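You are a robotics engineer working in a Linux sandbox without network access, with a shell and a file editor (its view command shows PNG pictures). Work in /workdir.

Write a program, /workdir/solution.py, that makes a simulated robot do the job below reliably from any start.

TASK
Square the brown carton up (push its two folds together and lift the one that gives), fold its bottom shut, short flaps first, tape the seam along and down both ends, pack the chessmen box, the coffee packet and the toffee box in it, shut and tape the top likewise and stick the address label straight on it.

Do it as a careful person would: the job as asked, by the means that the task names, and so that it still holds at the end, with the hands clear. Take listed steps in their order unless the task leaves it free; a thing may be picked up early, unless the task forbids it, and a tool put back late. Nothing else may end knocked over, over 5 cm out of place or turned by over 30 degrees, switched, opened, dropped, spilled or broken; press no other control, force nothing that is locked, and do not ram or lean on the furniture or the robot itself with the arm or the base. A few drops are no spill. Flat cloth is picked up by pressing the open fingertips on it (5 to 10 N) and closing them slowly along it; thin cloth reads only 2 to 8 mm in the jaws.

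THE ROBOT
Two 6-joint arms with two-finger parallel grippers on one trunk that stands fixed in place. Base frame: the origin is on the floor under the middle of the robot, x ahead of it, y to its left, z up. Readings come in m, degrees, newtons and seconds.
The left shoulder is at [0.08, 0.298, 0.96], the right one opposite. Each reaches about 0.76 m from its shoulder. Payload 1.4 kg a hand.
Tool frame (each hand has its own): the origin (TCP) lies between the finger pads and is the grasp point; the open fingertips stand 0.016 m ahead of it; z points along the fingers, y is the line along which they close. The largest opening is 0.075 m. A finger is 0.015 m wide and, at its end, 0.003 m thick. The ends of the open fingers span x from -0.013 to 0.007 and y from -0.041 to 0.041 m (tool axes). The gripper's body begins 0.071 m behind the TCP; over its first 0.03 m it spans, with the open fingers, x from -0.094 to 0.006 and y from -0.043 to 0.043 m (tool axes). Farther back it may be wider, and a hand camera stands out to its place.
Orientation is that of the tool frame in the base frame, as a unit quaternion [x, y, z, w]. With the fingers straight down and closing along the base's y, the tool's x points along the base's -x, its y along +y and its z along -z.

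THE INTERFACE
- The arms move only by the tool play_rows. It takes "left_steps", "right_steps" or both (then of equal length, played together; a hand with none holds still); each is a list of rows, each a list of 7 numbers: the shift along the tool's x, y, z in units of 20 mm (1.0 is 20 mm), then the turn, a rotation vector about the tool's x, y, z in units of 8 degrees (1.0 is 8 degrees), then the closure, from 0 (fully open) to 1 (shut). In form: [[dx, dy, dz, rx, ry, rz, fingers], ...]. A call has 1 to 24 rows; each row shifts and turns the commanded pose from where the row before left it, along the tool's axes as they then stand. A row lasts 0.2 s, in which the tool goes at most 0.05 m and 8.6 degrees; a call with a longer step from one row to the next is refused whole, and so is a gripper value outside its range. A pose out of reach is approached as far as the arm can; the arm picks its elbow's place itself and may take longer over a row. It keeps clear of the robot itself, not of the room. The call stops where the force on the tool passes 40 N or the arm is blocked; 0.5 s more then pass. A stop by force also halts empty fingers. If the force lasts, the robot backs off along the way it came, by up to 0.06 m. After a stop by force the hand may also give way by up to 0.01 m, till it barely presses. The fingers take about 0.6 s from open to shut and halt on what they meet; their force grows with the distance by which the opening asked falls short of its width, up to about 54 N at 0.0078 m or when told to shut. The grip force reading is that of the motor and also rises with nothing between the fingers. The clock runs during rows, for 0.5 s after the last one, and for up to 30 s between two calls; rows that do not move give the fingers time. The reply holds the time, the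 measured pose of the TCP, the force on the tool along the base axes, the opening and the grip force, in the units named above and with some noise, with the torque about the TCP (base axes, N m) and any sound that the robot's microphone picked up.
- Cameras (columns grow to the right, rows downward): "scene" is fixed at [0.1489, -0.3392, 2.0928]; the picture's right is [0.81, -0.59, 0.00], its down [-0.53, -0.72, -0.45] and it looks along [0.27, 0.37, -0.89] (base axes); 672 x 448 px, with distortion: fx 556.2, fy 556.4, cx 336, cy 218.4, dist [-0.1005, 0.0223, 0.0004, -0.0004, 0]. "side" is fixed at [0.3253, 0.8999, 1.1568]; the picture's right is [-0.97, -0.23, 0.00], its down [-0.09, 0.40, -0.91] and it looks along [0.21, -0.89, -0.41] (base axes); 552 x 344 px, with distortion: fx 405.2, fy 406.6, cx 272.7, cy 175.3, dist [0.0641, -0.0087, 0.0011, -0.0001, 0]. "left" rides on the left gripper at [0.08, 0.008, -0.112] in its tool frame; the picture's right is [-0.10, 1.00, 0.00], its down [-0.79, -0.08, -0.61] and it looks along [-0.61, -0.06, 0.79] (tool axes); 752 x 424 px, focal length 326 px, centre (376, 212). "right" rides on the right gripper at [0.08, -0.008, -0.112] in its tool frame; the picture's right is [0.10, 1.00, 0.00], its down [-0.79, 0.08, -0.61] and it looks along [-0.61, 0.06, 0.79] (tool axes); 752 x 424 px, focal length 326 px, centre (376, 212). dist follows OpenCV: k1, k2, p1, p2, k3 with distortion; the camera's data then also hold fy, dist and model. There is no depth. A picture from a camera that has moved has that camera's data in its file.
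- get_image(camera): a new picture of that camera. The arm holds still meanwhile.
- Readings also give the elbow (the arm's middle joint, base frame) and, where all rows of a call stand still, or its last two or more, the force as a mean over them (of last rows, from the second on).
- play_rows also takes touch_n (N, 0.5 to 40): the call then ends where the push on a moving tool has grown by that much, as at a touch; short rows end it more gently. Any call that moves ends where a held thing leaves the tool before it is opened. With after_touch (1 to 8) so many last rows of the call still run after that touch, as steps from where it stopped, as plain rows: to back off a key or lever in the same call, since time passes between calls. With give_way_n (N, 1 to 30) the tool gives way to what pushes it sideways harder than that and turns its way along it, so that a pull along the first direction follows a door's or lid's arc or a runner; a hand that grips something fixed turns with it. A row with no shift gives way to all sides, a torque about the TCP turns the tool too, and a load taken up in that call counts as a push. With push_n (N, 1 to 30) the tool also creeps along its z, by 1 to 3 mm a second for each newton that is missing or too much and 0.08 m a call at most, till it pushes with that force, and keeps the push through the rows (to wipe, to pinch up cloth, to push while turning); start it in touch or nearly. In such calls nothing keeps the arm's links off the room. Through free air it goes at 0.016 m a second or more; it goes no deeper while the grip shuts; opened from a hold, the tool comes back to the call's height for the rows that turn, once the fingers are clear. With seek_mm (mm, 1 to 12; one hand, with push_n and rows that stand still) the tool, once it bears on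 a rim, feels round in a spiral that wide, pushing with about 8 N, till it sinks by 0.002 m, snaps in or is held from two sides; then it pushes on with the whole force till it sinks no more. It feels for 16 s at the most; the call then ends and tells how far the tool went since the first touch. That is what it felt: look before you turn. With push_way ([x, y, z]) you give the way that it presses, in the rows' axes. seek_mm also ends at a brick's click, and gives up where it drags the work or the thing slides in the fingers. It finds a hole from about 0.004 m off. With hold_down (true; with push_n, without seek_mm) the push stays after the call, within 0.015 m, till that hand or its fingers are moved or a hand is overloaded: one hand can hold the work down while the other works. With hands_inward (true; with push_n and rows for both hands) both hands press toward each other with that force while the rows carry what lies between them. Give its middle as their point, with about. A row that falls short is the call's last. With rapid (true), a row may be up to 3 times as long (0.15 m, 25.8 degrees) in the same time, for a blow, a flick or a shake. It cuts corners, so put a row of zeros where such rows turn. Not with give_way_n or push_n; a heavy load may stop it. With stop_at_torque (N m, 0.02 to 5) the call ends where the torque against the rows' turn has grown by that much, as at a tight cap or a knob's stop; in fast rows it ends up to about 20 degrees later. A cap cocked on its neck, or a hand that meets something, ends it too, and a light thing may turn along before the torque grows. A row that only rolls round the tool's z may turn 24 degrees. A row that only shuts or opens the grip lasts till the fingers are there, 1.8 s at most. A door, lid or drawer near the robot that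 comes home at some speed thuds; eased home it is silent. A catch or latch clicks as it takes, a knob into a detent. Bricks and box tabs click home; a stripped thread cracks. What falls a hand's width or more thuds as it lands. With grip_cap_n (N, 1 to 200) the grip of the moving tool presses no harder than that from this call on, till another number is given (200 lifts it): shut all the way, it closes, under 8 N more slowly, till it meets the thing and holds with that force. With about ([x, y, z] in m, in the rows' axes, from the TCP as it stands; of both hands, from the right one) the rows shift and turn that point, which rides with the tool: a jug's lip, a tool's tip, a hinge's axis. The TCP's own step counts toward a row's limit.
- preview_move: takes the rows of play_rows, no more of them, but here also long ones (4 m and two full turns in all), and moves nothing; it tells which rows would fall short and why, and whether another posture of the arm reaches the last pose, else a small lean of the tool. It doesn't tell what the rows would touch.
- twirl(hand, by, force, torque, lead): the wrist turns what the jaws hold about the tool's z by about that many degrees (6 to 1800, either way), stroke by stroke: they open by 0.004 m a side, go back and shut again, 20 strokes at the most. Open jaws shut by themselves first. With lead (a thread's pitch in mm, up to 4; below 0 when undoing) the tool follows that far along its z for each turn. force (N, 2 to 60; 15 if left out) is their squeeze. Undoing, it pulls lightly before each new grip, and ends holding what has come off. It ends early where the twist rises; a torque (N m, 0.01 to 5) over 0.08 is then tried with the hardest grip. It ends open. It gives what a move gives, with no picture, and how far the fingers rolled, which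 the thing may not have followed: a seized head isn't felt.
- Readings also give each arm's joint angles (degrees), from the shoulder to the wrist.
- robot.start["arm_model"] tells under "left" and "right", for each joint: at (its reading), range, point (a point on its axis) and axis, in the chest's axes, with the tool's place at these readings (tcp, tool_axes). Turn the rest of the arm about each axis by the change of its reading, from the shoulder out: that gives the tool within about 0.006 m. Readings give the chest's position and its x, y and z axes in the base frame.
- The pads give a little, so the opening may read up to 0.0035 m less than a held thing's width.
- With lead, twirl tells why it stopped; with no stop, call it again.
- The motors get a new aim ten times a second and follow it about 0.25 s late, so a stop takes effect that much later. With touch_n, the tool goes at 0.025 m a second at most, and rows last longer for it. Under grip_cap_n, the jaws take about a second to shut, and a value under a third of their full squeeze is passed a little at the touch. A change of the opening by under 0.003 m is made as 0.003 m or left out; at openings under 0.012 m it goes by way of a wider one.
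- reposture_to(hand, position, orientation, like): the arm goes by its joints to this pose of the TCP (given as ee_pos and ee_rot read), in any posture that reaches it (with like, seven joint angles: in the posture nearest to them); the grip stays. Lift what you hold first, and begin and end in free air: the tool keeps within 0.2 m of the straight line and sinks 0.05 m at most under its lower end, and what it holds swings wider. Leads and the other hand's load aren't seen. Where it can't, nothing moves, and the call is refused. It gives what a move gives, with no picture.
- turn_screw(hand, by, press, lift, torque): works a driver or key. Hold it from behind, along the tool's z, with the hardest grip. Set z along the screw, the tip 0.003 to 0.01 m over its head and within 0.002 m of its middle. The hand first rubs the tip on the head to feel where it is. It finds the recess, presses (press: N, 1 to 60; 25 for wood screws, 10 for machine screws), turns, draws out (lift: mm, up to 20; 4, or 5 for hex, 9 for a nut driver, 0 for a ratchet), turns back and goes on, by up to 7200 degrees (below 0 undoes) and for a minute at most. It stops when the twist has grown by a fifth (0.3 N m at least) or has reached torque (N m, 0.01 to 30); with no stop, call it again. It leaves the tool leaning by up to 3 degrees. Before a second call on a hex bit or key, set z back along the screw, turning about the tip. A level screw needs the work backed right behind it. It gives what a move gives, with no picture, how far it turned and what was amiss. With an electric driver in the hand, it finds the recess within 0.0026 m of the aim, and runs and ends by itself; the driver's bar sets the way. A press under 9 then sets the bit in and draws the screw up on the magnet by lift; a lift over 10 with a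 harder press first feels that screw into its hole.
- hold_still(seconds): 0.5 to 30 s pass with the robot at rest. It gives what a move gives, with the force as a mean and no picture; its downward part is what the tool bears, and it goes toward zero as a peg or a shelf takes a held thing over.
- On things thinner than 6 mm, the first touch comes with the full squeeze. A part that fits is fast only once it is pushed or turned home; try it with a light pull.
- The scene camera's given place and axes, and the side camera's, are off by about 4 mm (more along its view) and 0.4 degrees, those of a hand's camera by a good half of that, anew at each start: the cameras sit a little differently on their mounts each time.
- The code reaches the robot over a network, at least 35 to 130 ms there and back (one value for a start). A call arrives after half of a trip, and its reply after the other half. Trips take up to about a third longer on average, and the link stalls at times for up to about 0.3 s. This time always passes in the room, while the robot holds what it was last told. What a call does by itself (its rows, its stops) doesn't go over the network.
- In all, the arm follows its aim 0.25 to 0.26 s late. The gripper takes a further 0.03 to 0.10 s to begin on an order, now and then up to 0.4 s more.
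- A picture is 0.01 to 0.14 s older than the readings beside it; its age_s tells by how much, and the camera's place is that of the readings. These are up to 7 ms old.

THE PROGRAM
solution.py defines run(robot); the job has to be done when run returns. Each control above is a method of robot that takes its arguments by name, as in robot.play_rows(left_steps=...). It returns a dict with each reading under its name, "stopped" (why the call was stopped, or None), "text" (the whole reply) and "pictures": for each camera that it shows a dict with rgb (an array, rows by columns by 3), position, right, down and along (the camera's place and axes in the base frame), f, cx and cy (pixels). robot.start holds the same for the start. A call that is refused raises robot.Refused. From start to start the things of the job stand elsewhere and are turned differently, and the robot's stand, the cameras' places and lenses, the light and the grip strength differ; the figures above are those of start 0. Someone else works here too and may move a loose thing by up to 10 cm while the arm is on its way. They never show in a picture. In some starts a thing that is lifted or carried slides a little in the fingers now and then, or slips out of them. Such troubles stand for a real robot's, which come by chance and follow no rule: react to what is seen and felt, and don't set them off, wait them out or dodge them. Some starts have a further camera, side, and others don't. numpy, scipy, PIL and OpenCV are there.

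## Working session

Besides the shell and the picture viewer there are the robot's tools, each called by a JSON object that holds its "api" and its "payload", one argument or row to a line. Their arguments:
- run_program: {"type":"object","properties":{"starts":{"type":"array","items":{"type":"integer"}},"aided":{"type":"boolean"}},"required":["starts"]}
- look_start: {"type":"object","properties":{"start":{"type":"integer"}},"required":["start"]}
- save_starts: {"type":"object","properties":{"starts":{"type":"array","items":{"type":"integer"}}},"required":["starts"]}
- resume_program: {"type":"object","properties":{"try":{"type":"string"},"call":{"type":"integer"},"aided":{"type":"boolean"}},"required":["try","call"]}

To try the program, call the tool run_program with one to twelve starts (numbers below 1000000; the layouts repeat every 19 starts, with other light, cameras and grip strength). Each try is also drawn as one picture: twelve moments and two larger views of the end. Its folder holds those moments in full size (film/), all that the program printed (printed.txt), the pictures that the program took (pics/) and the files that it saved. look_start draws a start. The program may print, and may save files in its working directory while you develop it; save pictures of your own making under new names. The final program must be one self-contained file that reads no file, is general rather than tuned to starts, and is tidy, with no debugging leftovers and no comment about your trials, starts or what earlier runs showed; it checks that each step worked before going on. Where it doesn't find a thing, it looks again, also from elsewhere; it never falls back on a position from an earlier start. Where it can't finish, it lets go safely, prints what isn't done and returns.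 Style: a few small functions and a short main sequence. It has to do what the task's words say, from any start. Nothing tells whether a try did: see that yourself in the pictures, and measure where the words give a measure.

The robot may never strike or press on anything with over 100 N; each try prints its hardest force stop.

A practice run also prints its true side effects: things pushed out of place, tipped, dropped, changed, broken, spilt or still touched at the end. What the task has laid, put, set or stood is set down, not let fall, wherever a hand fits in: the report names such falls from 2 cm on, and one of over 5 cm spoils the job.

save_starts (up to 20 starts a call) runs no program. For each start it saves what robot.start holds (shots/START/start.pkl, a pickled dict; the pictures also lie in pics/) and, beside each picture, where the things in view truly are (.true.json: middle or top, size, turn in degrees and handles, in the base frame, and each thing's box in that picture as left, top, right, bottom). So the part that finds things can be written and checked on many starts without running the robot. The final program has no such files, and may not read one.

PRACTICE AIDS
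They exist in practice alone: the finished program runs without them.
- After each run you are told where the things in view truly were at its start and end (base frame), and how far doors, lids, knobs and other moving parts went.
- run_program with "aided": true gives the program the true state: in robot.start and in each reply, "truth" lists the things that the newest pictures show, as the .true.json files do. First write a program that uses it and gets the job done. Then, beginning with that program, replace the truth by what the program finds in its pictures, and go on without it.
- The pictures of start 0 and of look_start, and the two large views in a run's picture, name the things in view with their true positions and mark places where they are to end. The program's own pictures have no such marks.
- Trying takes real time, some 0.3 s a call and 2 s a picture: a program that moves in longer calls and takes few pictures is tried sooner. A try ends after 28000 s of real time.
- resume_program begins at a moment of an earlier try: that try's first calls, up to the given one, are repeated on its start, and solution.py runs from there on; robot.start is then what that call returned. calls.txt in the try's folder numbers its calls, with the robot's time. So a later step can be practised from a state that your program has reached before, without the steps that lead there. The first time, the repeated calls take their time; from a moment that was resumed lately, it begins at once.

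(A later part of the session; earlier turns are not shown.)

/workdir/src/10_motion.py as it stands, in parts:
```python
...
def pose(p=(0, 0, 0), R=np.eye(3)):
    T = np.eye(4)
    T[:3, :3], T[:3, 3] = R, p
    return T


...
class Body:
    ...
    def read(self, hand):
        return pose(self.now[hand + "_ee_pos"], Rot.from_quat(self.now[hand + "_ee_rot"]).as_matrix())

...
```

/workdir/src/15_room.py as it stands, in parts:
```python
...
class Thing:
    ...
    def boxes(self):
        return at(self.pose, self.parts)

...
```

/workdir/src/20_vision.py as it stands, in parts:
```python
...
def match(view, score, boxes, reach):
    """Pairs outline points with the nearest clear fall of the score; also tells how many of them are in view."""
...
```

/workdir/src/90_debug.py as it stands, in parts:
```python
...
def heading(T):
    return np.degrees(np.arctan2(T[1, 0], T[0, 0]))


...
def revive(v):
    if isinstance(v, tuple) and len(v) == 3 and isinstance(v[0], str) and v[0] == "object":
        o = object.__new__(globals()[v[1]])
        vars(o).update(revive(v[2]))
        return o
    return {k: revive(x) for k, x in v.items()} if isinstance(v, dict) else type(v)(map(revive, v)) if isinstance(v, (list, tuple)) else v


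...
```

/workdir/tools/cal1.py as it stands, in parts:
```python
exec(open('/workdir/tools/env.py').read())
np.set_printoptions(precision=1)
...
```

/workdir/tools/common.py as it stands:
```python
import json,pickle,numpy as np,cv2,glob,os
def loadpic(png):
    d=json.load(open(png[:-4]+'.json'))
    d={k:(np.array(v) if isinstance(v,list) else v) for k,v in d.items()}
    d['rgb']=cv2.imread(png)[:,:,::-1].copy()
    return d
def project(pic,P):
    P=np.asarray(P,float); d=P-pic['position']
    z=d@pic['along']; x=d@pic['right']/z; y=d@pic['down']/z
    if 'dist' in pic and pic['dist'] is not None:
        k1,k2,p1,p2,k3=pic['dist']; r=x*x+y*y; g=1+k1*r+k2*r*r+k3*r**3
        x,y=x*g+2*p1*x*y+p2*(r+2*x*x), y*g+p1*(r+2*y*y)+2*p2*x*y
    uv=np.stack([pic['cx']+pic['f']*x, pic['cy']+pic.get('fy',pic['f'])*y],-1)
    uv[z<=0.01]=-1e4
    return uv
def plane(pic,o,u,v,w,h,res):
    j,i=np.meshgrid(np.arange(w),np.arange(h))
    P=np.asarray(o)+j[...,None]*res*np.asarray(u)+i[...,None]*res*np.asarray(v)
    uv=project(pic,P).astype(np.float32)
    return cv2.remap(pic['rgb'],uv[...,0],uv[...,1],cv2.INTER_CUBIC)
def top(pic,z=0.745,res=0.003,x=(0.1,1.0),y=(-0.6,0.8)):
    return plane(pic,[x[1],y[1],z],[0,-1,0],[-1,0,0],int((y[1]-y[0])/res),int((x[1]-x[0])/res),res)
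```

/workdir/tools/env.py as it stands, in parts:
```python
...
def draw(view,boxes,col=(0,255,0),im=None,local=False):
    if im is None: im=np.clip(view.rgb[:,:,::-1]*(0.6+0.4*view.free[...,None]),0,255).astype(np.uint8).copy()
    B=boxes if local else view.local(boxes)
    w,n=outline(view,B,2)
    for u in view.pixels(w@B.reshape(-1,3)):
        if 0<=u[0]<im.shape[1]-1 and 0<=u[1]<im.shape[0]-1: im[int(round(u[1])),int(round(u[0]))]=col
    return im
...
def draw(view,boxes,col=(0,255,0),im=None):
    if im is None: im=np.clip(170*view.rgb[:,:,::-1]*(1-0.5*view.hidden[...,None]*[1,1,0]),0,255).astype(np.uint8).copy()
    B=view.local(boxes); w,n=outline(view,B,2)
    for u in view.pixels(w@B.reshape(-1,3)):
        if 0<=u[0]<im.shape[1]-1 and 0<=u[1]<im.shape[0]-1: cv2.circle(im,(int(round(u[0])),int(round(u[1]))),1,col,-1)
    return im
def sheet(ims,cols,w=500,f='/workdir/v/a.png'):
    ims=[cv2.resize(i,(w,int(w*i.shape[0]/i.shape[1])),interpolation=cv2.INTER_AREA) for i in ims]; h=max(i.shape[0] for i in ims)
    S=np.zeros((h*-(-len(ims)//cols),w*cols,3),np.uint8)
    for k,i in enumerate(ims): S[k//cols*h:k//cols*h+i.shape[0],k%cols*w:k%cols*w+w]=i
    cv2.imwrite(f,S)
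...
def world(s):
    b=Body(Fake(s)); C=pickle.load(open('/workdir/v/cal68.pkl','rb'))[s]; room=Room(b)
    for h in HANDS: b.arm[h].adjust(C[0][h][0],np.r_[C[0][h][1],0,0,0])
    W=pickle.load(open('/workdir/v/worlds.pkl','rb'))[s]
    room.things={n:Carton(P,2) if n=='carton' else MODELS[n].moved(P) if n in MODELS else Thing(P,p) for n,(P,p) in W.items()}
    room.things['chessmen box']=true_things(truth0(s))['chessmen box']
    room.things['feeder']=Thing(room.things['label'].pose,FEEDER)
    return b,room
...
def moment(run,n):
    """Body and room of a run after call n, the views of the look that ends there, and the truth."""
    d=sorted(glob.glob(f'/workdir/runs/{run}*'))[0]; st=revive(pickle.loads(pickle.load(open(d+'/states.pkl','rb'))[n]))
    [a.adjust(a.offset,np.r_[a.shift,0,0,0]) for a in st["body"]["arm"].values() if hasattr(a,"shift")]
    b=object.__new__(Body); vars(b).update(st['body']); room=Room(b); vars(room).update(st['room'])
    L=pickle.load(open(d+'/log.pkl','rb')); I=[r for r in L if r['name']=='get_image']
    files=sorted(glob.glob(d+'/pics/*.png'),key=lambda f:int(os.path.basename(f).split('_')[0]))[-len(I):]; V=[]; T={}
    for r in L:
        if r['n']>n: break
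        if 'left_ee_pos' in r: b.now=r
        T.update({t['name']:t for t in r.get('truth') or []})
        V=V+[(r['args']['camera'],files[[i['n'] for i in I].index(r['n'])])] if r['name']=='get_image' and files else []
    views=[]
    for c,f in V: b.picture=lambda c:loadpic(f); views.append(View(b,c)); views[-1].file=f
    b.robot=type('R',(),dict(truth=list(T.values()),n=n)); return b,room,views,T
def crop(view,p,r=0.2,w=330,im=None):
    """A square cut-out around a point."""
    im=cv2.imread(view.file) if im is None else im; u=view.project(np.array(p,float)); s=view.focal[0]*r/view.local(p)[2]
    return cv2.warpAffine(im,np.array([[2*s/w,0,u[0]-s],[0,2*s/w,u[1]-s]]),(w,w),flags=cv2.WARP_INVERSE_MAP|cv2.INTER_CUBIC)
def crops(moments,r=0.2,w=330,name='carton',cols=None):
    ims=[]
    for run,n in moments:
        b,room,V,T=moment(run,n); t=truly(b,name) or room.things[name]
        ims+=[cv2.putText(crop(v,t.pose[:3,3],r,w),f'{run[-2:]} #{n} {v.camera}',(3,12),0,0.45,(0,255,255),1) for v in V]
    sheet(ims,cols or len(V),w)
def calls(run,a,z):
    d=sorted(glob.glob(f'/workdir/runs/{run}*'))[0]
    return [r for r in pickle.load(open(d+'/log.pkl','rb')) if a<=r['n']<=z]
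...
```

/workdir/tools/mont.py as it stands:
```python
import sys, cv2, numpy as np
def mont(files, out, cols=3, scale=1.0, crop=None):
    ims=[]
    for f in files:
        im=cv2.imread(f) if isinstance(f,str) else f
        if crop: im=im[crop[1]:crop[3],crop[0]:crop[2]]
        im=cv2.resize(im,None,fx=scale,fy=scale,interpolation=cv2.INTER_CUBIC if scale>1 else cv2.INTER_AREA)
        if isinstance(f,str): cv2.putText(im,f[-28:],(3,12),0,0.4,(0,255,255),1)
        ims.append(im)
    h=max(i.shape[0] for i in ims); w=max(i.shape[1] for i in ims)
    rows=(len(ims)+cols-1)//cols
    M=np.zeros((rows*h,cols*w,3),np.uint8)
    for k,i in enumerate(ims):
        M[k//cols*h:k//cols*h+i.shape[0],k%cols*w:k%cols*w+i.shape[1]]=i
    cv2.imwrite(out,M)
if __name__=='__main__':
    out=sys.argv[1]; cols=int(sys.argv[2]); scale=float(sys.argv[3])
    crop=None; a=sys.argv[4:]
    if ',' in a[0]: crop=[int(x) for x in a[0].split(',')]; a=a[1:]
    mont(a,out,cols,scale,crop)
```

```bash
cd /workdir && cat src/20_vision.py; cat src/90_debug.py | sed -n 1,175p | cut -c1-220
```

```text
def ramp(value, low, high):
    return np.clip((value - low) / (high - low), 0, 1)


def sample(image, uv):
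    flat = np.asarray(uv, np.float32).reshape(len(uv), -1, 2)
    return cv2.remap(image, flat[..., 0], flat[..., 1], cv2.INTER_LINEAR, borderValue=np.nan).reshape(np.shape(uv)[:-1])


class View:
    """A picture, its camera and the part of it that the robot hides."""

    def __init__(self, body, camera):
        picture = body.picture(camera)
        self.body, self.camera, self.given = body, camera, camera_pose(picture)
        self.focal = np.array([picture["f"], picture.get("fy", picture["f"])])
        self.centre = np.array([picture["cx"], picture["cy"]]) - 0.5
        self.dist = picture.get("dist", np.zeros(5))
        self.read = {h: self.given @ inv(body.lens[h]) if h == camera else body.read(h) for h in HANDS}
        self.gaps = {h: body.opening(h) for h in HANDS}
        rgb = cv2.GaussianBlur(picture["rgb"].astype(np.float32), (0, 0), 0.7)
        self.size = rgb.shape[:2]
        self.place()
        table = self.cover([block((0.2, 0.8), (-0.5, 0.7), (TABLE, TABLE))]) & ~self.hidden
        grey = (np.ptp(rgb, axis=2) < 0.2 * rgb.max(2)) & (rgb.max(2) > 60)
        grey = rgb[grey & table if (grey & table).sum() > 2000 else grey]
        self.rgb = rgb / (np.median(grey / grey.mean(1, keepdims=True), axis=0) * np.median(grey) if len(grey) else np.float32(150))

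    def eye(self):
        T = self.given
        if self.camera in HANDS:
            arm = self.body.arm[self.camera]
            T = arm.chain(arm.sense(self.read[self.camera]))[0] @ self.body.lens[self.camera]
        return T @ nudge(self.body.mount[self.camera])

    def place(self):
        self.pose = self.eye()
        self.hidden = self.cover([*TRUNK] + [s for h, arm in self.body.arm.items() for s in hulls(arm, arm.sense(self.read[h]), self.gaps[h])])

    def pixels(self, p):
        """Where points in the camera's own frame show."""
        k1, k2, p1, p2, k3 = self.dist
        x, y = np.moveaxis(p[..., :2] / np.maximum(p[..., 2:], 0.004), -1, 0)
        r = np.minimum(x * x + y * y, 1.5)
        g = 1 + r * (k1 + r * (k2 + r * k3))
        return np.stack([x * g + 2 * p1 * x * y + p2 * (r + 2 * x * x), y * g + p1 * (r + 2 * y * y) + 2 * p2 * x * y], -1) * self.focal + self.centre

    def local(self, p):
        return at(inv(self.pose), p)

    def project(self, p):
        return self.pixels(self.local(p))

    def cover(self, shapes):
        """The mask of convex shapes, given by their corners."""
        mask = np.zeros(self.size, np.uint8)
        for p in map(self.local, shapes):
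            front, behind = p[p[:, 2] > 0.03], p[p[:, 2] <= 0.03, None]
            if len(front):
                cuts = front + (behind - front) * (front[:, 2:] - 0.03) / (front - behind)[..., 2:]
                cv2.fillConvexPoly(mask, cv2.convexHull(self.pixels(np.vstack([front, *cuts])).round().astype(np.int32)), 1)
        return mask > 0

    def score(self, colour, cover=()):
        """How much each pixel has of a colour; NaN where it is hidden."""
        r, g, b = np.moveaxis(self.rgb, -1, 0)
        warmth, hue = (r - b) / (np.maximum(r, b) + 0.08), (g - b) / np.maximum(r - b, 0.01)
        ramps = {"brown": [(warmth, 0.1, 0.45), (hue, 0.36, 0.5)], "wood": [(warmth, 0.08, 0.32), (hue, 0.15, 0.3)],
                 "red": [(warmth, 0.08, 0.35), (hue, 0.35, 0.2)], "warm": [(warmth, 0.1, 0.5)], "blue": [(warmth, -0.04, -0.22)],
                 "tape": [(warmth, 0, 1)], "grey": [(abs(warmth), 0.35, 0.1), (g, 0.35, 0.55)], "white": [(b, 0.45, 1.1)], "bright": [(b, 0.45, 1.5)]}[colour]
        return np.where(self.hidden | self.cover(cover), np.nan, np.prod([ramp(*args) for args in ramps], axis=0)).astype(np.float32)


def outline(view, boxes, spacing=4):
    """Points on the silhouette of boxes, as weights on their corners, with their outward normals."""
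    corners = boxes.reshape(-1, 3)
    pairs = (EDGES + 8 * np.arange(len(boxes))[:, None, None]).reshape(-1, 2)
    along = np.diff(view.pixels(corners)[pairs], axis=1)[:, 0]
    length = np.linalg.norm(along, axis=1)
    counts = np.minimum(length / spacing, 24).astype(int) * (length > 2 * spacing) * (corners[pairs, 2] > 0.02).all(1)
    edge = np.repeat(np.arange(len(pairs)), counts)
    s = np.concatenate([(np.arange(n) + 0.5) / max(n, 1) for n in counts])
    weights = np.zeros((len(edge), len(corners)))
    weights[np.arange(len(edge))[:, None], pairs[edge]] = np.column_stack([1 - s, s])
    uv = view.pixels(weights @ corners)
    normal = along[edge][:, ::-1] * [1, -1] / length[edge, None]
    covered = np.zeros((2, len(uv)), bool)
    for box in boxes:
        hull = cv2.convexHull(view.pixels(box).astype(np.float32))[:, 0]
        side = np.roll(hull, -1, 0) - hull
        for gap in (0.05, 3, -0.05, -3):
            d = (uv + gap * normal)[:, None] - hull
            covered[int(gap < 0)] |= (side[:, 0] * d[..., 1] - side[:, 1] * d[..., 0] >= 0).all(1)
    normal[covered[0]] *= -1
    keep = covered[0] != covered[1]
    return weights[keep], normal[keep]


def match(view, score, boxes, reach):
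    """Pairs outline points with the nearest clear fall of the score; also tells how many of them are in view."""
    weights, normal = outline(view, boxes)
    p = weights @ boxes.reshape(-1, 3)
    scale = view.focal[0] / p[:, 2]
    reach = np.clip(reach * scale, 2.5, 60)
    steps = np.arange(-4.5 - int(reach.max(initial=3)), 5 + int(reach.max(initial=3)), 0.5)
    line = view.pixels(p)[:, None] + steps[:, None] * normal[:, None]
    values = sample(score, line) if len(p) else line[..., 0]
    near = values[:, 5:-11] + values[:, 7:-9] - values[:, 9:-7] - values[:, 11:-5]
    wide = values[:, 2:-14] - values[:, 14:-2]
    merit = np.nan_to_num((near + wide) * (wide > 0.25))
    far = np.abs(steps[8:-8]) / reach[:, None]
    merit *= (merit >= maximum_filter1d(merit, 7)) * (far < 1) * (1 - 0.6 * far)
    found = merit.max(1) > 0
    target = line[np.arange(len(p)), merit.argmax(1) + 8]
    return [a[found] for a in (weights, normal, target, reach)], np.isfinite(wide[:, wide.shape[1] // 2]).sum()


def fit(views, scores, model, spread, reaches):
    """Adjust x from zero until model(x), boxes in each camera's frame, lies on the pictured outlines.

    Returns x and the share of the outline that is met."""
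    x = np.zeros(len(spread))
    for reach in reaches:
        seen, shown = zip(*(match(view, score, boxes, reach) for view, score, boxes in zip(views, scores, model(x))))

        def misses(x):
            return np.concatenate([((v.pixels(w @ b.reshape(-1, 3)) - t) * n).sum(1) / r for v, b, (w, n, t, r) in zip(views, model(x), seen)])

        r, step = misses(x), 0 * x
        J = np.column_stack([(misses(x + 0.01 * d) - r) / 0.01 for d in np.diag(spread)])
        for scale in (1, 0.5, 0.3, 0.2, 0.2, 0.2):
            w = 3 / (1 + ((r + J @ step) / scale) ** 2) ** 1.5
            H = J.T * w @ J + np.eye(len(x))
            step = -np.linalg.solve(H, J.T @ (w * r) + x / spread)
        x += step * spread
    return x, len(r) / max(sum(shown), 20)


CELL = 0.005


def cells(x, y, z):
    return np.stack(np.broadcast_arrays(*np.mgrid[x[0]:x[1] + CELL / 2:CELL, y[0]:y[1] + CELL / 2:CELL], z), -1)


def fuse(views, scores, points):
    """The mean score of points over the views that show them, the steeper the weightier; NaN where none does."""
    layers = np.array([sample(score, view.project(points)) for view, score in zip(views, scores)])
    rays = np.array([view.pose[:3, 3] - points for view in views]) ** 2
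    weights = np.isfinite(layers) * (rays[..., 2] / rays.sum(-1)) ** 2
    return np.nansum(layers * weights, 0) / np.where(weights.any(0), weights.sum(0), np.nan)


def search(views, scores, thing, area, yaws, taken=TRUNK):
    """The thing, shifted within an area and turned so that its colour fills it and doesn't surround it."""
    solid, middle = thing.solid(), thing.pose[:3, 3] * (1, 1, 0)
    low, high = solid[..., 2].min(), solid[..., 2].max()
    n = 5 + int(np.linalg.norm((solid - middle)[..., :2], axis=-1).max() / CELL)
    rim, places = np.array([-n, n]) * CELL, cells(*area, low + 0.004)
    merit = np.tile(-1.0 * (distances(places.reshape(-1, 3), taken).min(1) < 0.012).reshape(places.shape[:2]), (len(yaws), 1, 1))
    for z in low + (high - low) * np.linspace(0.72, 0.1, 1 + int((high - low) / 0.07)):
        layer, local = np.nan_to_num(fuse(views, scores, cells(*(area + rim), z)), nan=0.4), cells(rim, rim, z)
        for sums, yaw in zip(merit, yaws):
            d = distances(middle + local.reshape(-1, 3) @ turn(Z, yaw), solid).min(1).reshape(local.shape[:2])
            inside, ring = d < 0.001, (d > 0.004) & (d < 0.018)
            sums += cv2.filter2D(layer, -1, inside / inside.sum() - ring / ring.sum())[n:, n:][:len(sums), :sums.shape[1]]
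    k, i, j = np.unravel_index(merit.argmax(), merit.shape)
    return thing.moved(pose(places[i, j] * (1, 1, 0), turn(Z, yaws[k])) @ pose(-middle) @ thing.pose)


import pickle
import sys
import time
import traceback

np.set_printoptions(precision=4, suppress=True, linewidth=200)


Body.force = lambda self, hand: np.array(self.now[hand + "_ft_force"])


def heading(T):
    return np.degrees(np.arctan2(T[1, 0], T[0, 0]))


def true_carton(T, last=None):
    """pose (z toward the true bottom), angle, folds of (true top, true bottom)."""
    sides = ("front", "right", "back", "left")
    angle = next((T[f"brown carton {s} wall"]["now"] for s in ("left", "right") if f"brown carton {s} wall" in T), 90)
    folds = [[T.get(f"brown carton {s} {e} flap", {}).get("now", last[2][k][i] if last else 0) for i, s in enumerate(sides)] for k, e in enumerate(("top", "bottom"))]
    M = Carton(np.eye(4), angle, *folds).boxes().mean(1)
    names = [n for s in sides for n in ("brown carton" if s == "front" else f"brown carton {s} wall", f"brown carton {s} top flap", f"brown carton {s} bottom flap")]
    A, B = np.array([(m, T[n]["centre"]) for m, n in zip(M, names) if n in T]).transpose(1, 0, 2)
    R = Rot.align_vectors(B - B.mean(0), A - A.mean(0))[0].as_matrix()
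    return pose(B.mean(0) - R @ A.mean(0), R), angle, folds


def truly(b, name, like=None):
    T = {t["name"]: t for t in getattr(b.robot, "truth", None) or []}
    if name == "carton" and sum("carton" in n for n in T) > 3:
        b.last = P, a, f = true_carton(T, getattr(b, "last", None))
        return Carton(P, a, *f).renamed(like.pose[:3, :3] if like else turn(Z, 50))
    t = T.get(dict(gun="red tape gun", label="address label").get(name, name))
    if t:
        thing = MODELS[name].moved(pose(t["centre"], turn(Z, t["yaw"] + 90 * (name == "label"))) @ pose((-0.093, -0.017, 0) if name == "gun" else (0, 0, 0)))
        thing.tilt = t.get("tilt")
        return thing


def report(room, name, thing, met, tries):
    b = room.body
    t = truly(b, name, thing)
    e = ""
    if t:
        e = f"err={((thing.pose - t.pose)[:3, 3] * 1000).round().astype(int)} {(heading(thing.pose) - heading(t.pose) + 90) % 180 - 90:.1f}" + (f" a{thing.angle - t.angle:.0f}" if name == "carton" else f" tilt {t.tilt}" 
    if met < 0.45 or name == "carton" or tries == 0 or (t and (np.linalg.norm((thing.pose - t.pose)[:3, 3]) > 0.008 or abs((heading(thing.pose) - heading(t.pose) + 90) % 180 - 90) > 4)):
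      print(f"  see #{getattr(b.robot, 'n', 0)} {name[:6]} met={met:.2f}/{tries}", thing if name == "carton" else f"{thing.pose[:3, 3].round(3)} yaw={heading(thing.pose):.0f}", e)


def check(b, room, tag):
    if hasattr(b, "dry"):
        return b.dry(tag)
    for c in globals().get("CAMS", ()):
        b.picture(c)
    lag = lambda h: np.round((at(b.tool(h), TIP * Z) - at(b.goal[h].T, TIP * Z)) * 1000).astype(int)
    print(f" {tag} #{b.robot.n}", tag not in ("gripped", "put") and truly(b, "carton", room.things.get("carton")) or "", *[f"| {h[0]} {lag(h)} {apart(b.tool(h), b.goal[h].T)[1]:.0f}d F={b.force(h).round().astype(int)} o=


_check = check


def check(b, room, tag):
    _check(b, room, tag)
    if tag in ("pushed", "stowed") and room.packed and not hasattr(b, "dry") and truly(b, "carton"):
        c = truly(b, "carton", room.things["carton"])
        print("    inside", *[f"{t['name'][:4]} {(at(inv(c.pose), t['centre']) * 1000).round().astype(int)} y{(t['yaw'] - heading(c.pose) + 90) % 180 - 90:.0f} t{t.get('tilt')}" for t in b.robot.truth if t["name"] in GOO


def troubled(b, room):
    print("   at", "/".join(f"{f.name}" for f in traceback.extract_tb(sys.exc_info()[2])[1:]), f"#{b.robot.n}", [round(b.opening(h) * 1000, 1) for h in HANDS], b.heard[-30:])
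    b.troubles = getattr(b, "troubles", 0) + 1
    if b.troubles > globals().get("TROUBLES", 12):
        raise RuntimeError("enough")


def true_roller(b, c):
    C = truly(b, "carton", c)
    for t in b.robot.truth or []:
        if "gun" in t["name"] and C:
            h = t["handles"][0]
            m, h = at(inv(up(C.pose, TOP)), [t["centre"], h["centre"] if isinstance(h, dict) else h])
            z = complex(*(m - h)[::2]) / complex(0.093, -0.017)
            p = complex(*m[::2]) + z / abs(z) * complex(0.231 - 0.093, 0.05)
            return f"true {p.real * 1000:.0f} {(h[1] + (m - h)[1] * 2.48) * 1000:.0f} {p.imag * 1000:.0f} s{np.degrees(np.angle(-z)):.0f} c{(at(inv(c.pose), C.pose[:3, 3]) * 1000).round().astype(int)}"
    return ""


def rolled(b, c, grip):
    if not hasattr(b, "dry"):
        P = at(inv(c.pose) @ b.tool("left") @ inv(grip), ROLLER) - TOP * Z
        print(f"  roller #{b.robot.n}", (P * 1000).round().astype(int), (b.force("left") @ c.pose[:3, :3]).round().astype(int), true_roller(b, c), f"o={b.opening('left') * 1000:.1f}", b.now.get("heard", "")[:40])
        for k in globals().get("CAMS", ()):
            b.picture(k)


class Logged:
    """Counts and records the calls."""

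    def __init__(self, robot, first=0):
        self.robot, self.start, self.Refused, self.n, self.log, self.truth = robot, robot.start, robot.Refused, first, [], None
        self.states = {}

    def __getattr__(self, name):
        def call(**k):
            self.states[self.n] = pickle.dumps(snapshot(*self.owner, None))
            r = getattr(self.robot, name)(**k)
            self.n += 1
            self.truth = (self.truth or []) * (name == "get_image") + (r.get("truth") or [])
            self.log.append(dict(n=self.n, name=name, args={a: v for a, v in k.items() if "steps" not in a}, **{a: v for a, v in r.items() if a not in ("pictures", "text")}))
            return r
        return call


def plain(v):
    if isinstance(v, (Thing, Carton, Step, Arm)):
        return ("object", type(v).__name__, plain(vars(v)))
    return {k: plain(x) for k, x in v.items()} if isinstance(v, dict) else type(v)(map(plain, v)) if isinstance(v, (list, tuple)) else v


def revive(v):
    if isinstance(v, tuple) and len(v) == 3 and isinstance(v[0], str) and v[0] == "object":
        o = object.__new__(globals()[v[1]])
        vars(o).update(revive(v[2]))
        return o
    return {k: revive(x) for k, x in v.items()} if isinstance(v, dict) else type(v)(map(revive, v)) if isinstance(v, (list, tuple)) else v


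def snapshot(b, room, k):
    s = plain(dict(k=k, n=b.robot.n, body={a: v for a, v in vars(b).items() if a not in ("robot", "now")}, room={a: v for a, v in vars(room).items() if a != "body"}))
    try:
        pickle.dumps(s)
        return s
    except Exception as e:
        print("no snapshot", e)


def mark(b, room, k, text):
    print(f"== {k} {text} #{getattr(b.robot, 'n', 0)} t={b.now['time']:.0f} cpu={time.process_time():.0f}")
    if not hasattr(b, "dry"):
        pickle.dump(snapshot(b, room, k), open(f"state{k}.pkl", "wb"))


final_run = run


def run(robot):
    state, last = None, 99
    if "STATES" in globals():
        now = robot.start if "time" in robot.start else robot.hold_still(seconds=0.5)
        _, raw, last = min(STATES, key=lambda s: abs(s[0] - now["time"]))
        state = revive(pickle.loads(raw))
        state["n"] += now is not robot.start
    robot = Logged(robot, state["n"] if state else 0)
    if state:
        b = object.__new__(Body)
        vars(b).update({"clamped": {}, "astray": set(), **state["body"]}, robot=robot, now=now)
    else:
        b = Body(robot)
    room = Room(b)
    vars(room).update(state["room"] if state else {})
    robot.owner = b, room
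    try:
        if "test" in globals():
            test(b, room)
        else:
            work(b, room, state["k"] if state else 0, last)
    except Exception:
        print("".join(l[:150] + "\n" for l in traceback.format_exc().split("\n") if "~~" not in l and "^^" not in l))
    pickle.dump(robot.log, open("log.pkl", "wb"))
    pickle.dump({**robot.states, robot.n: pickle.dumps(snapshot(b, room, None))}, open("states.pkl", "wb"))
    print(" " * 3000)
```

```bash
cd /workdir && cat > /tmp/g.py <<'E'
exec(open('/workdir/tools/env.py').read())
ims=[]
for n in (97,117):
    b,room,V,T=moment('091_start137',n)
    t=T['chessmen box']; print(n,t['centre'],t['yaw'],t.get('tilt'), room.things['chessmen box'].pose[:3,3].round(3))
    for v in V: ims.append(cv2.putText(crop(v,np.array(t['centre']),0.22,450),f'#{n} {v.camera}',(3,12),0,0.45,(0,255,255),1))
sheet(ims,3,450)
b,room,V,T=moment('091_start137',100)
name,grip=room.held['right']; print(grip.round(3)); print({k:(t.pose[:3,3].round(3),round(heading(t.pose))) for k,t in room.things.items()})
for r in calls('091_start137',97,112):
    if 'right_ee_pos' in r and r['name']!='get_image': 
        print(r['n'],r['name'],r['right_ee_pos'],r['right_ft_force'],r['right_opening'],r.get('stopped'),r.get('heard'), [ (t['centre'],t['yaw'],t.get('tilt')) for t in r.get('truth') or [] if t['name']=='chessmen box'])
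E
python3 /tmp/g.py
```

```text
97 [0.47, -0.14, 0.761] 0.0 0 [ 0.462 -0.143  0.761]
117 [0.495, -0.14, 0.802] -180.0 90 [ 0.53  -0.255  0.761]
[[-1.     0.     0.     0.   ]
 [ 0.     1.     0.     0.   ]
 [ 0.     0.    -1.     0.015]
 [ 0.     0.     0.     1.   ]]
{'carton': (array([0.324, 0.162, 0.747]), -91), 'table': (array([0., 0., 0.]), 0), 'leaflet': (array([0.619, 0.176, 0.74 ]), -1), 'gun': (array([0.257, 0.57 , 0.769]), -20), 'label': (array([ 0.327, -0.125,  0.815]), 0), 'feeder': (array([ 0.327, -0.125,  0.815]), 0), 'chessmen box': (array([ 0.462, -0.143,  0.761]), -1), 'coffee packet': (array([ 0.446, -0.26 ,  0.76 ]), -91), 'toffee box': (array([ 0.551, -0.043,  0.757]), -80)}
98 play_rows [0.4636, -0.1448, 0.7799] [3.7, 1.9, 0.6] 0.075 None None [([0.47, -0.14, 0.761], 0.0, 0)]
99 play_rows [0.464, -0.1444, 0.7786] [5.2, 2.1, 0.9] 0.0548 None None [([0.47, -0.141, 0.761], 0.0, 0)]
100 play_rows [0.4628, -0.1447, 0.8029] [-0.4, 0.0, -3.9] 0.0548 None None [([0.469, -0.141, 0.785], 0.0, 0)]
101 play_rows [0.344, -0.2809, 0.8052] [5.6, 0.2, 12.6] 0.0548 None None [([0.365, -0.283, 0.807], -4.0, 71)]
102 play_rows [0.3472, -0.2823, 0.8036] [-0.9, -1.3, 15.0] 0.0548 stopped in row 3 (right hand): the force on the tool passed its limit at 66 N (the readings are from after the stop); the commanded pose is now the measured one None [([0.366, -0.284, 0.806], -1.0, 71)]
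103 play_rows [0.3475, -0.2823, 0.8044] [-0.1, -1.8, 7.6] 0.0548 None None [([0.366, -0.284, 0.806], -1.0, 71)]
104 play_rows [0.3475, -0.2823, 0.8044] [1.2, -1.0, 7.1] 0.0548 None None [([0.366, -0.284, 0.806], -1.0, 71)]
105 reposture_to [0.3475, -0.2823, 0.8044] [0.7, -1.8, 8.1] 0.0548 None None [([0.366, -0.284, 0.806], -1.0, 71)]
106 play_rows [0.3475, -0.2823, 0.8044] [0.9, -1.9, 8.7] 0.0548 None None [([0.366, -0.284, 0.806], -1.0, 71)]
107 play_rows [0.3475, -0.2822, 0.8044] [-0.7, -1.8, 8.3] 0.0548 None None [([0.366, -0.284, 0.806], -1.0, 71)]
108 play_rows [0.3422, -0.2829, 0.8403] [0.2, -0.7, -3.5] 0.0548 None None [([0.359, -0.284, 0.84], -1.0, 73)]
109 reposture_to [0.3467, -0.2821, 0.8441] [3.8, -0.3, -2.1] 0.0548 None None [([0.364, -0.284, 0.845], -1.0, 72)]
110 play_rows [0.464, -0.1438, 0.808] [4.0, 1.2, 3.5] 0.0548 None None [([0.481, -0.14, 0.806], 0.0, 77)]
111 play_rows [0.4606, -0.1452, 0.802] [-0.8, -0.8, 28.2] 0.0548 None None [([0.481, -0.14, 0.806], 0.0, 77)]
112 play_rows [0.472, -0.1395, 0.7981] [1.3, 3.6, 26.5] 0.0745 None None [([0.485, -0.142, 0.806], 9.0, 81)]
```

View /workdir/v/a.png

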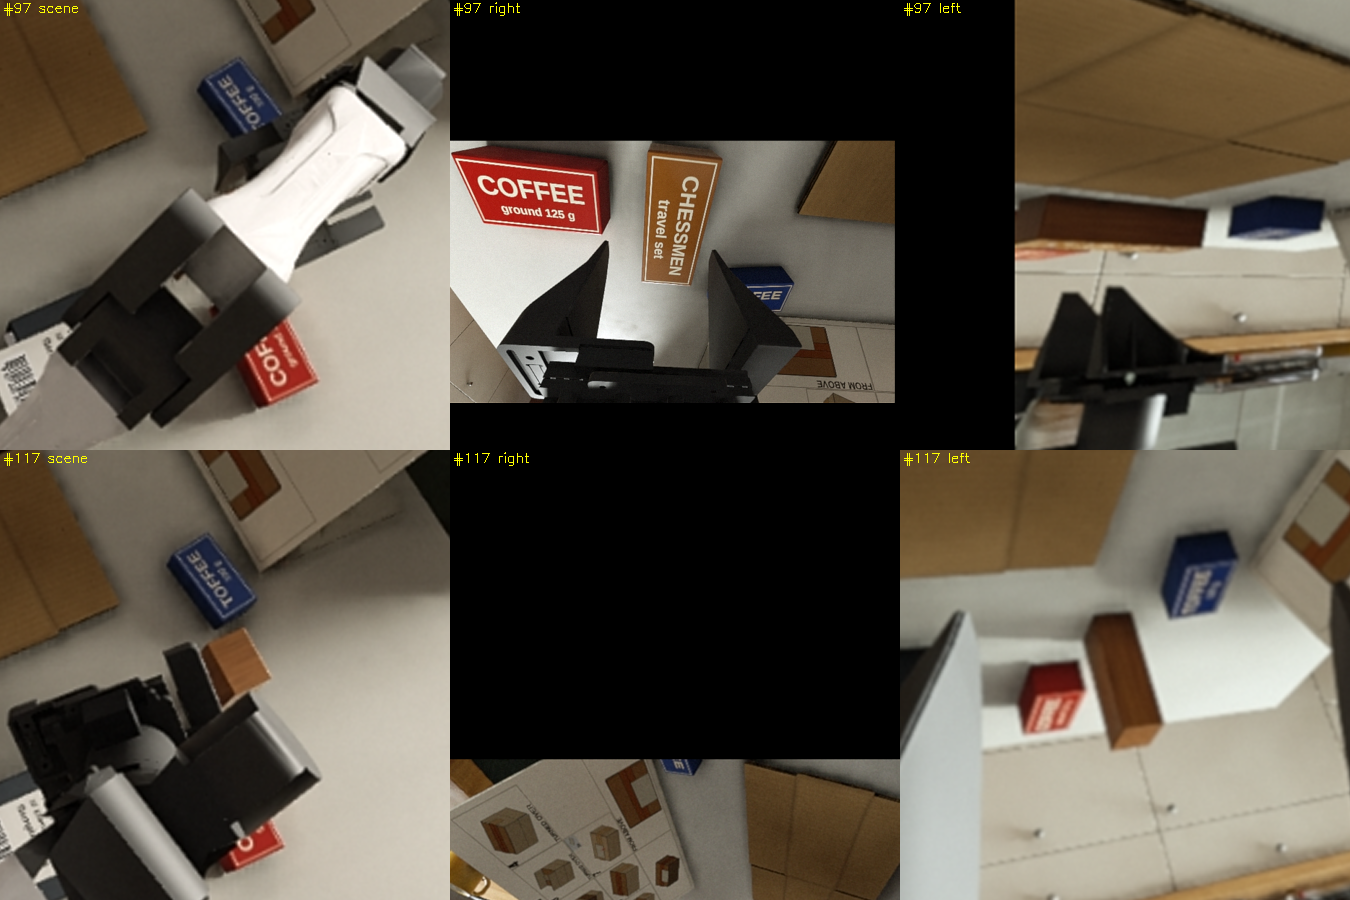

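```bash
cd /workdir && cat > /tmp/g.py <<'E'
exec(open('/workdir/tools/env.py').read())
last=None
for r in calls('091_start137',0,120):
    for t in r.get('truth') or []:
        if t['name']=='address label' and t['centre']!=last: last=t['centre']; print(r['n'],t['centre'],t['yaw'])
d='/workdir/runs/091_start137'
S=pickle.load(open(d+'/states.pkl','rb')); last=None
for n in sorted(S)[:120]:
    st=revive(pickle.loads(S[n])); t=st['room']['things'].get('label')
    if t is not None and (last is None or np.abs(t.pose-last).max()>0.002): last=t.pose; print('est',n,t.pose[:3,3].round(3),round(heading(t.pose)))
ims=[]
for n in (79,):
    b,room,V,T=moment('091_start137',n)
    for v in V: 
        im=draw(v,room.things['label'].boxes())
        ims.append(cv2.putText(crop(v,np.array([0.29,-0.165,0.815]),0.22,450,im),f'#{n} {v.camera}',(3,12),0,0.45,(0,255,255),1))
sheet(ims,3,450)
E
python3 /tmp/g.py; sed -n 1,80p runs/091_start137/calls.txt | awk '{printf "%s:%s ", $1, substr($4,1,3)}'
```

```text
1 [0.255, -0.205, 0.815] -90.0
est 58 [ 0.257 -0.207  0.815] -3
est 73 [ 0.253 -0.206  0.815] -1
est 79 [ 0.327 -0.125  0.815] 0
est 117 [ 0.327 -0.124  0.815] 0
1:pla 2:pla 3:get 4:get 5:get 6:pla 7:get 8:pla 9:pla 10:get 11:pla 12:pla 13:get 14:pla 15:pla 16:get 17:pla 18:get 19:pla 20:pla 21:get 22:pla 23:pla 24:get 25:get 26:pla 27:get 28:pla 29:pla 30:get 31:get 32:pla 33:pla 34:pla 35:get 36:pla 37:pla 38:get 39:pla 40:get 41:pla 42:pla 43:get 44:pla 45:get 46:pla 47:pla 48:get 49:pla 50:get 51:get 52:pla 53:get 54:pla 55:pla 56:get 57:get 58:pla 59:pla 60:get 61:pla 62:pla 63:get 64:pla 65:get 66:pla 67:pla 68:get 69:pla 70:get 71:pla 72:get 73:pla 74:pla 75:pla 76:pla 77:get 78:get 79:get 80:pla 
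```

View /workdir/v/a.png

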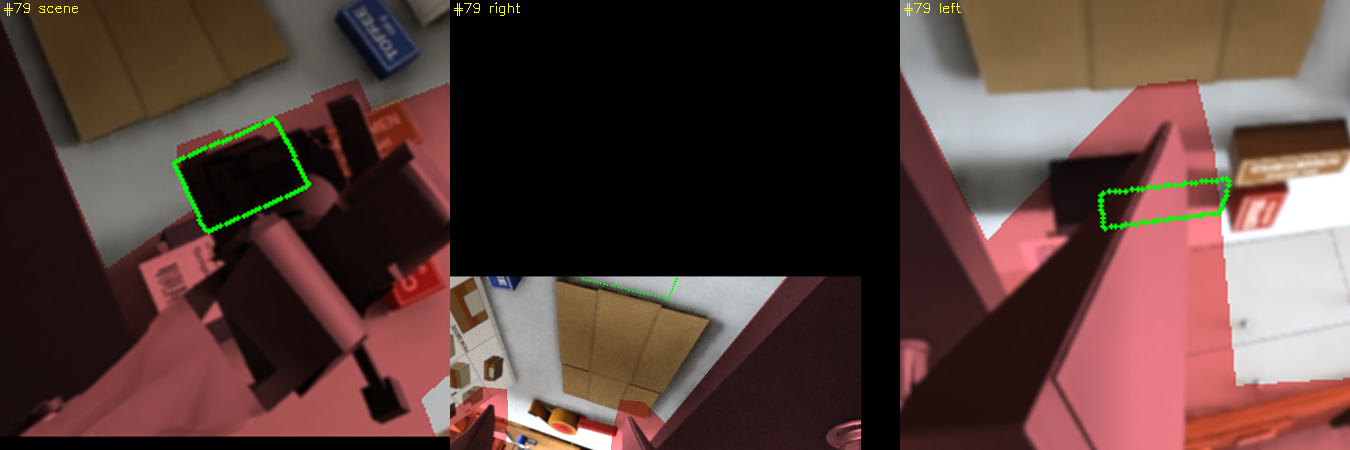

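```bash
cd /workdir && cat > /tmp/h.py <<'E'
import re,glob,collections
for f in sorted(glob.glob('/workdir/runs/0[89][0-9]_*/printed.txt')):
    run=f.split('/')[-2]
    if run<'085': continue
    out=collections.OrderedDict()
    for l in open(f):
        m=re.match(r'\s+see #(\d+) (\w+) met=([\d.-]+)/(\d+).*err=\[\s*(-?\d+)\s+(-?\d+)\s+(-?\d+)\] (-?[\d.]+)',l)
        if m:
            n,name,met,tries,x,y,z,yaw=m.groups()
            if float(met)>0.48 and (max(abs(int(x)),abs(int(y)))>22 or abs(float(yaw))>15):
                out.setdefault(name,[]).append(f'#{n}:{met}/{tries}({x},{y},{float(yaw):.0f})')
    for k,v in out.items(): print(run,k,len(v),' '.join(v[:4]))
E
python3 /tmp/h.py
```

```text
088_start103 chessm 1 #390:0.63/3(-88,-86,-14)
089_start128 toffee 1 #508:0.83/3(-25,-3,1)
091_start137 label 5 #117:0.61/3(72,81,0) #132:0.61/3(72,80,-0) #148:0.56/3(70,80,-0) #164:0.57/3(70,80,-0)
091_start137 chessm 6 #117:0.55/3(35,-115,-72) #132:0.59/3(35,-112,17) #148:0.71/1(34,-108,16) #164:0.67/3(34,-108,18)
```

```bash
cd /workdir && cat > /tmp/h2.py <<'E'
import pickle,glob,numpy as np
for f in sorted(glob.glob('/workdir/runs/0[89][0-9]_*/log.pkl')):
    run=f.split('/')[-2]
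    if run<'085': continue
    last=None; ev=[]
    for r in pickle.load(open(f,'rb')):
        for t in r.get('truth') or []:
            if t['name']=='address label':
                c=np.array(t['centre'])
                if last is not None and abs(c[2]-0.815)<0.002 and abs(last[2]-0.815)<0.002 and np.linalg.norm(c-last)>0.012: ev.append((r['n'],((c-last)[:2]*1000).round().astype(int).tolist()))
                last=c
    if ev: print(run,ev)
E
python3 /tmp/h2.py
```

```text
089_start128 [(692, [13, -3])]
```

```bash
cd /workdir && cat src/50_tape.py; grep -n "" runs/091_start138/printed.txt | tail -32 | cut -c1-200
```

```text
END = LONG / 2 + CARD + RADIUS
TAPING = gun_grip(10)
CARRYING = [gun_grip(lean, -1) for lean in (35, 25, 45, 15, 5, -3)] + [gun_grip(lean) for lean in (10, 20, 0)]


def roller(carton, grip, x, z, slope, force=(0, 0, 0)):
    """The gun's roller on the line of the seam, at a height over the shut flaps. When steep, it leans away from the right arm."""
    T = carton.pose @ tip((x, 0, z + TOP), turn(X, -3 * ramp(slope, 70, 84)) @ turn(Y, -slope) @ aim(Y, -X), ROLLER)
    return Step(T @ grip, carton.pose[:3, :3] @ force, at(inv(grip), ROLLER))


def roller_approach(carton):
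    """The left hand's way from over the carton to before its near end, well away from the right arm."""
    way = (-0.09, 0.04, 0.055, 70), (-END - 0.025, 0.02, 0.03, 80), (-END - 0.025, 0, -0.02, 84)
    return [roller(carton.moved(carton.pose @ pose(y * Y)), TAPING, x, z, slope).T for x, y, z, slope in way]


def sidestep(carton):
    """The right hand's way off the seam."""
    return [up(holder(carton, along, aside), z) for along, aside, z in ((0.04, -0.005, 0.008), (0.025, -0.05, 0.015), (-0.05, -0.125, 0.03))]


def move_gun(b, room, places, then=lambda T: [], fits=None):
    """The left hand lays the gun on one of these places, from where it can go on to the poses then(place)."""
    def grips_at(gun):
        return [grip for grip in CARRYING if room.choose([({"left": from_above(grip, gun.pose)}, 0, True)], ("gun", "fingers"), 0.055)]

    if not grips_at(room.things["gun"]):
        fetch(b, room, "gun", lambda gun: len(grips_at(gun)) > 1)
    gun = room.things["gun"]
    options = [({"left": from_above(grip, T, gun.pose) + then(T)}, 0.2 * effort(T, gun.pose) + 0.05 * k, (grip, T)) for k, grip in enumerate(grips_at(gun)) for T in places]
    grip, T = require(room.choose(options, ("gun", "fingers"), 0.055, fits and (lambda option: fits(gun.moved(option[1])))), "the tape gun can't be moved")
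    pick(b, room, "left", "gun", grip)
    put(b, room, "left", T)
    find(b, room, "gun")


def park_gun(b, room):
    """Lay the gun out of the carton's way and so that the left hand can take it for taping."""
    def clear(gun):
        return room.besides(**room.places).spare(gun, ("gun",), 0.09) / 0.08

    gun = room.things["gun"]
    if not room.choose([({"left": from_above(TAPING, gun.pose)}, 0, gun)], ("gun", "fingers"), 0.055, clear):
        places = [T @ MODELS["gun"].pose for T in grid(range(20, 45, 3), range(48, 79, 3), range(-70, 1, 10))]
        move_gun(b, room, places, partial(from_above, TAPING), clear)


def actual_grip(view, tool):
    """How the gun sits in the left hand, from the rims of its hub and its roll in that hand's picture."""
    rims = ROLL + disc(0.0368, (0.0247, 0.025), 12), ROLL + disc(0.0525, (0.0242, 0.0245), 12)
    view.hidden[:] = False
    x, met = fit([view] * 2, [view.score("red"), view.score("warm")], lambda x: [view.local(at(tool @ nudge(x) @ inv(TAPING), rim)) for rim in rims],
                 np.array([0.008, 0.0005, 0.005, 0.5, 6, 0.5]), (0.016, 0.012, 0.008, 0.004, 0.002, 0.001))
    print("   gun in hand", (x * [1e3, 1e3, 1e3, 1, 1, 1]).round(1), round(met, 2))  # dbg
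    require(met > 0.5 and abs(x[4]) < 9 and abs(x[0]) < 0.018, "the tape gun has slid in the fingers")
    return TAPING @ inv(nudge(x))


def lead_roller(b, carton, grip, *way, speed=0.03, rest=0):
    """Draw the roller through these points and tell where it has got to."""
    b.move(left=[roller(carton, grip, *point) for point in way], speed=speed, rest=rest)
    rolled(b, carton, grip)  # dbg
    return at(inv(carton.pose) @ b.tool("left") @ inv(grip), ROLLER) - TOP * Z


def tape_near_end(draw):
    """Roll up the near wall, lead the roller over the edge against the tape's pull and press it on the flaps."""
    draw((-END - 0.02, -0.043, 84), (-END, -0.043, 84), (-END, -0.043, 84, 6 * X), rest=3)
    draw((-END, -0.008, 84, 5.5 * X))
    draw((-END, -0.002, 84, 2 * X), (0.005 - END, RADIUS + 0.005, 80, X))
    x = -0.09
    for _ in range(6):
        lag = -0.09 - draw((x, RADIUS + 0.002, 75, 0.5 * X))[0]
        if lag < 0.005:
            return require(draw((x, RADIUS, 75, -12 * Z))[2] > -0.01, "the roller is off the carton")
        x += lag
    raise Trouble("the tape gun is stuck")


def tape_far_end(b, draw):
    """Keep the roller pressed down until it drops off the edge, roll down the wall and tilt the blade into the tape."""
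    require(any(draw((x, RADIUS, 48, (0.5, 0, -7)))[2] < 0 for x in (0.13, 0.14, 0.15, 0.16)), "the roller doesn't pass the edge")
    wall = draw((END + 0.022, -0.005, 44), (END + 0.02, -0.027, 40), (END + 0.004, -0.027, 40), (END + 0.004, -0.027, 40, -5 * X), rest=1)[0]
    draw((wall - 0.001, -0.027, 40, -6 * X), (wall - 0.001, -0.035, 40, -6 * X))
    whole = "snap" not in b.heard
    draw((wall - 0.001, -0.047, 40, -6 * X))
    b.heard = ""
    for slope in range(49, 66, 4):
        draw((wall - 0.001, -0.047, slope, -6 * X))
        if "snap" in b.heard:
            break
    draw((wall + 0.005, -0.047, slope), (END + 0.04, -0.04, 55))
    require("snap" in b.heard, "the tape isn't cut")
    require(whole, "the tape has torn")


def bare_spots(views, carton):
    """How many places along the seam and down its ends show plain card."""
    spots = [((x, 0, TOP), Z) for x in np.arange(-0.095, 0.1, 0.005)] + [((end * (LONG / 2 + CARD), 0, TOP - z), end * X) for end in (-1, 1) for z in (0.018, 0.024, 0.03)]
    middles, normals = np.moveaxis(spots, 1, 0)
    points, contrasts = at(carton.pose, middles[:, None] + np.outer((-0.011, 0.011, -0.045, 0.045), Y)), []
    for view in views:
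        rays = at(inv(carton.pose), view.pose[:3, 3]) - middles
        facing = (rays * normals).sum(1) > 0.35 * np.linalg.norm(rays, axis=1)
        contrasts.append(np.where(facing, sample(view.score("tape"), view.project(points)) @ (0.5, 0.5, -0.5, -0.5), np.nan))
    print("   tape", (100 * np.nan_to_num(np.fmax.reduce(contrasts), nan=0.99)[[*range(0, 39, 4), *range(39, 45)]]).astype(int))  # dbg
    return (np.fmax.reduce(contrasts) < 0.05).sum()


def tape(b, room):
    """The left hand draws the gun up the near end, along the seam and down the far end; the right hand holds the carton."""
    rest(b, room, "left")
    c = find(b, room, "carton")
    pick(b, room, "left", "gun", TAPING)
    room.travel("left", roller_approach(c)[0], keep=0.02)
    b.move(left=roller_approach(c), speed=0.1, rest=1)
    draw = partial(lead_roller, b, c, actual_grip(View(b, "left"), b.tool("left")))
    tape_near_end(draw)
    b.heard = ""
    b.move(right=sidestep(c), speed=0.1)
    draw((-0.02, RADIUS, 62, (0.5, 0, -12)), (0.09, RADIUS, 50, (0.5, 0, -12)), speed=0.04)
    require("rip" in b.heard, "no tape comes off the roll")
    b.move(right=[up(holder(c, -0.02), 0.03), holder(c, -0.02), Step(holder(c, -0.02), -18 * Z)], speed=0.1)
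    draw((0.1, RADIUS, 48, (0.5, 0, -7)))
    tape_far_end(b, draw)
    room.sealed = True
    b.move(right=[b.goal["right"].T, up(b.goal["right"].T, 0.04)])
    rest(b, room, "right")
    put(b, room, "left", room.things["gun"].pose)
    rest(b, room, "left")


def seal(b, room):
    """Shut and tape the carton's upper end, and see that the tape has no gap."""
    if not room.sealed:
        fold(b, room)
        tape(b, room)
    views = look(b)
    room.sealed = bare_spots(views, confirm(b, room, "carton", views)) < 2
    require(room.sealed, "the tape has a gap")
226:  see #730 gun met=0.08/3 [0.206 0.656 0.769] yaw=-10 
227:  see #733 gun met=0.18/3 [0.197 0.657 0.769] yaw=-10 
228:  see #733 gun met=0.18/3 [0.197 0.657 0.769] yaw=-10 
229:  see #743 gun met=0.11/3 [0.273 0.732 0.769] yaw=4 
230:Trouble: the gun isn't found
231:   at review/find/require #743 [74.6, 74.9] snapthud
232:Traceback (most recent call last):
233:  File "solution.py", line 2014, in attempt
234:    review(b, room)
235:  File "solution.py", line 1986, in review
236:    find(b, room, name, *guesses)
237:  File "solution.py", line 930, in find
238:    require(locate(room, name, views + look(b), guesses, roam=1), f"the {name} isn't found")
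239:  File "solution.py", line 23, in require
240:    raise Trouble(otherwise)
241:<run_path>.Trouble: the gun isn't found
242:
243:During handling of the above exception, another exception occurred:
244:
245:Traceback (most recent call last):
246:  File "solution.py", line 2201, in run
247:    work(b, room, state["k"] if state else 0, last)
248:  File "solution.py", line 2028, in work
249:    return attempt(b, room, free_hands)
250:  File "solution.py", line 2019, in attempt
251:    troubled(b, room)  # dbg
252:  File "solution.py", line 2108, in troubled
253:    raise RuntimeError("enough")
254:RuntimeError: enough
255:
256:
257:                                                                                                                                                                                                    
```

```bash
cd /workdir && cat > /tmp/g.py <<'E'
exec(open('/workdir/tools/env.py').read())
for r in calls('091_start138',570,600):
    g=[ (t['centre'],t['yaw'],t.get('tilt'),t.get('handles')) for t in r.get('truth') or [] if 'gun' in t['name']]
    print(r['n'],r['name'],r.get('left_ee_pos'),r.get('left_opening'),(r.get('stopped') or '')[:50],r.get('heard'),g)
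E
python3 /tmp/g.py | cut -c1-330
```

```text
570 get_image None None  None []
571 get_image None None  None []
572 play_rows [0.305, 0.5485, 0.9246] 0.053  None []
573 play_rows [0.2615, 0.6525, 0.8253] 0.053  None [([0.3, 0.653, 0.769], -9.0, 0, [[0.205, 0.651, 0.769]])]
574 get_image None None  None [([0.3, 0.653, 0.769], -9.0, 0, [[0.205, 0.651, 0.769]])]
575 get_image None None  None [([0.3, 0.653, 0.769], -9.0, 0, [[0.205, 0.651, 0.769]])]
576 get_image None None  None [([0.3, 0.653, 0.769], -9.0, 0, [[0.205, 0.651, 0.769]])]
577 play_rows [0.2614, 0.6557, 0.7702] 0.053  None [([0.3, 0.653, 0.769], -9.0, 0, [[0.205, 0.651, 0.769]])]
578 play_rows [0.2607, 0.6556, 0.7698] 0.0218  None [([0.3, 0.653, 0.769], -10.0, 0, [[0.205, 0.652, 0.769]])]
579 play_rows [0.2609, 0.6554, 0.7943] 0.0218  None [([0.299, 0.653, 0.792], -9.0, 1, [[0.204, 0.652, 0.793]])]
580 play_rows [0.4119, 0.2618, 1.1109] 0.0216  None [([0.44, 0.219, 1.081], -94.0, 84, [[0.443, 0.297, 1.136]])]
581 play_rows [0.3309, 0.135, 1.1556] 0.0 stopped in row 8 (left hand): the held thing left  thud []
582 play_rows [0.3311, 0.1338, 1.1661] 0.0  None []
583 play_rows [0.3297, 0.1346, 1.1557] 0.0299  None []
584 play_rows [0.3053, 0.1648, 1.1611] 0.0299  None []
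585 play_rows [0.3308, 0.2004, 1.1255] 0.0299  None []
586 reposture_to [0.3323, 0.2021, 1.1264] 0.0299  None []
587 play_rows [0.3134, 0.345, 1.029] 0.0299  None []
588 play_rows [0.3134, 0.3449, 1.029] 0.0746  None []
589 play_rows [0.3134, 0.3449, 1.029] 0.0746  None []
590 reposture_to [0.3134, 0.3449, 1.029] 0.0746  None []
591 play_rows [0.3134, 0.3448, 1.029] 0.0746  None []
592 get_image None None  None []
593 get_image None None  None []
594 get_image None None  None []
595 get_image None None  None []
596 get_image None None  None []
597 get_image None None  None []
598 play_rows [0.2031, 0.522, 0.9238] 0.0746  None [([0.216, 0.028, 0.767], 83.0, 176, [[0.188, -0.063, 0.761]])]
599 play_rows [0.1398, 0.5599, 0.9119] 0.0746  None [([0.216, 0.028, 0.767], 83.0, 176, [[0.188, -0.063, 0.761]])]
600 get_image None None  None [([0.216, 0.028, 0.767], 83.0, 176, [[0.188, -0.063, 0.761]])]
```

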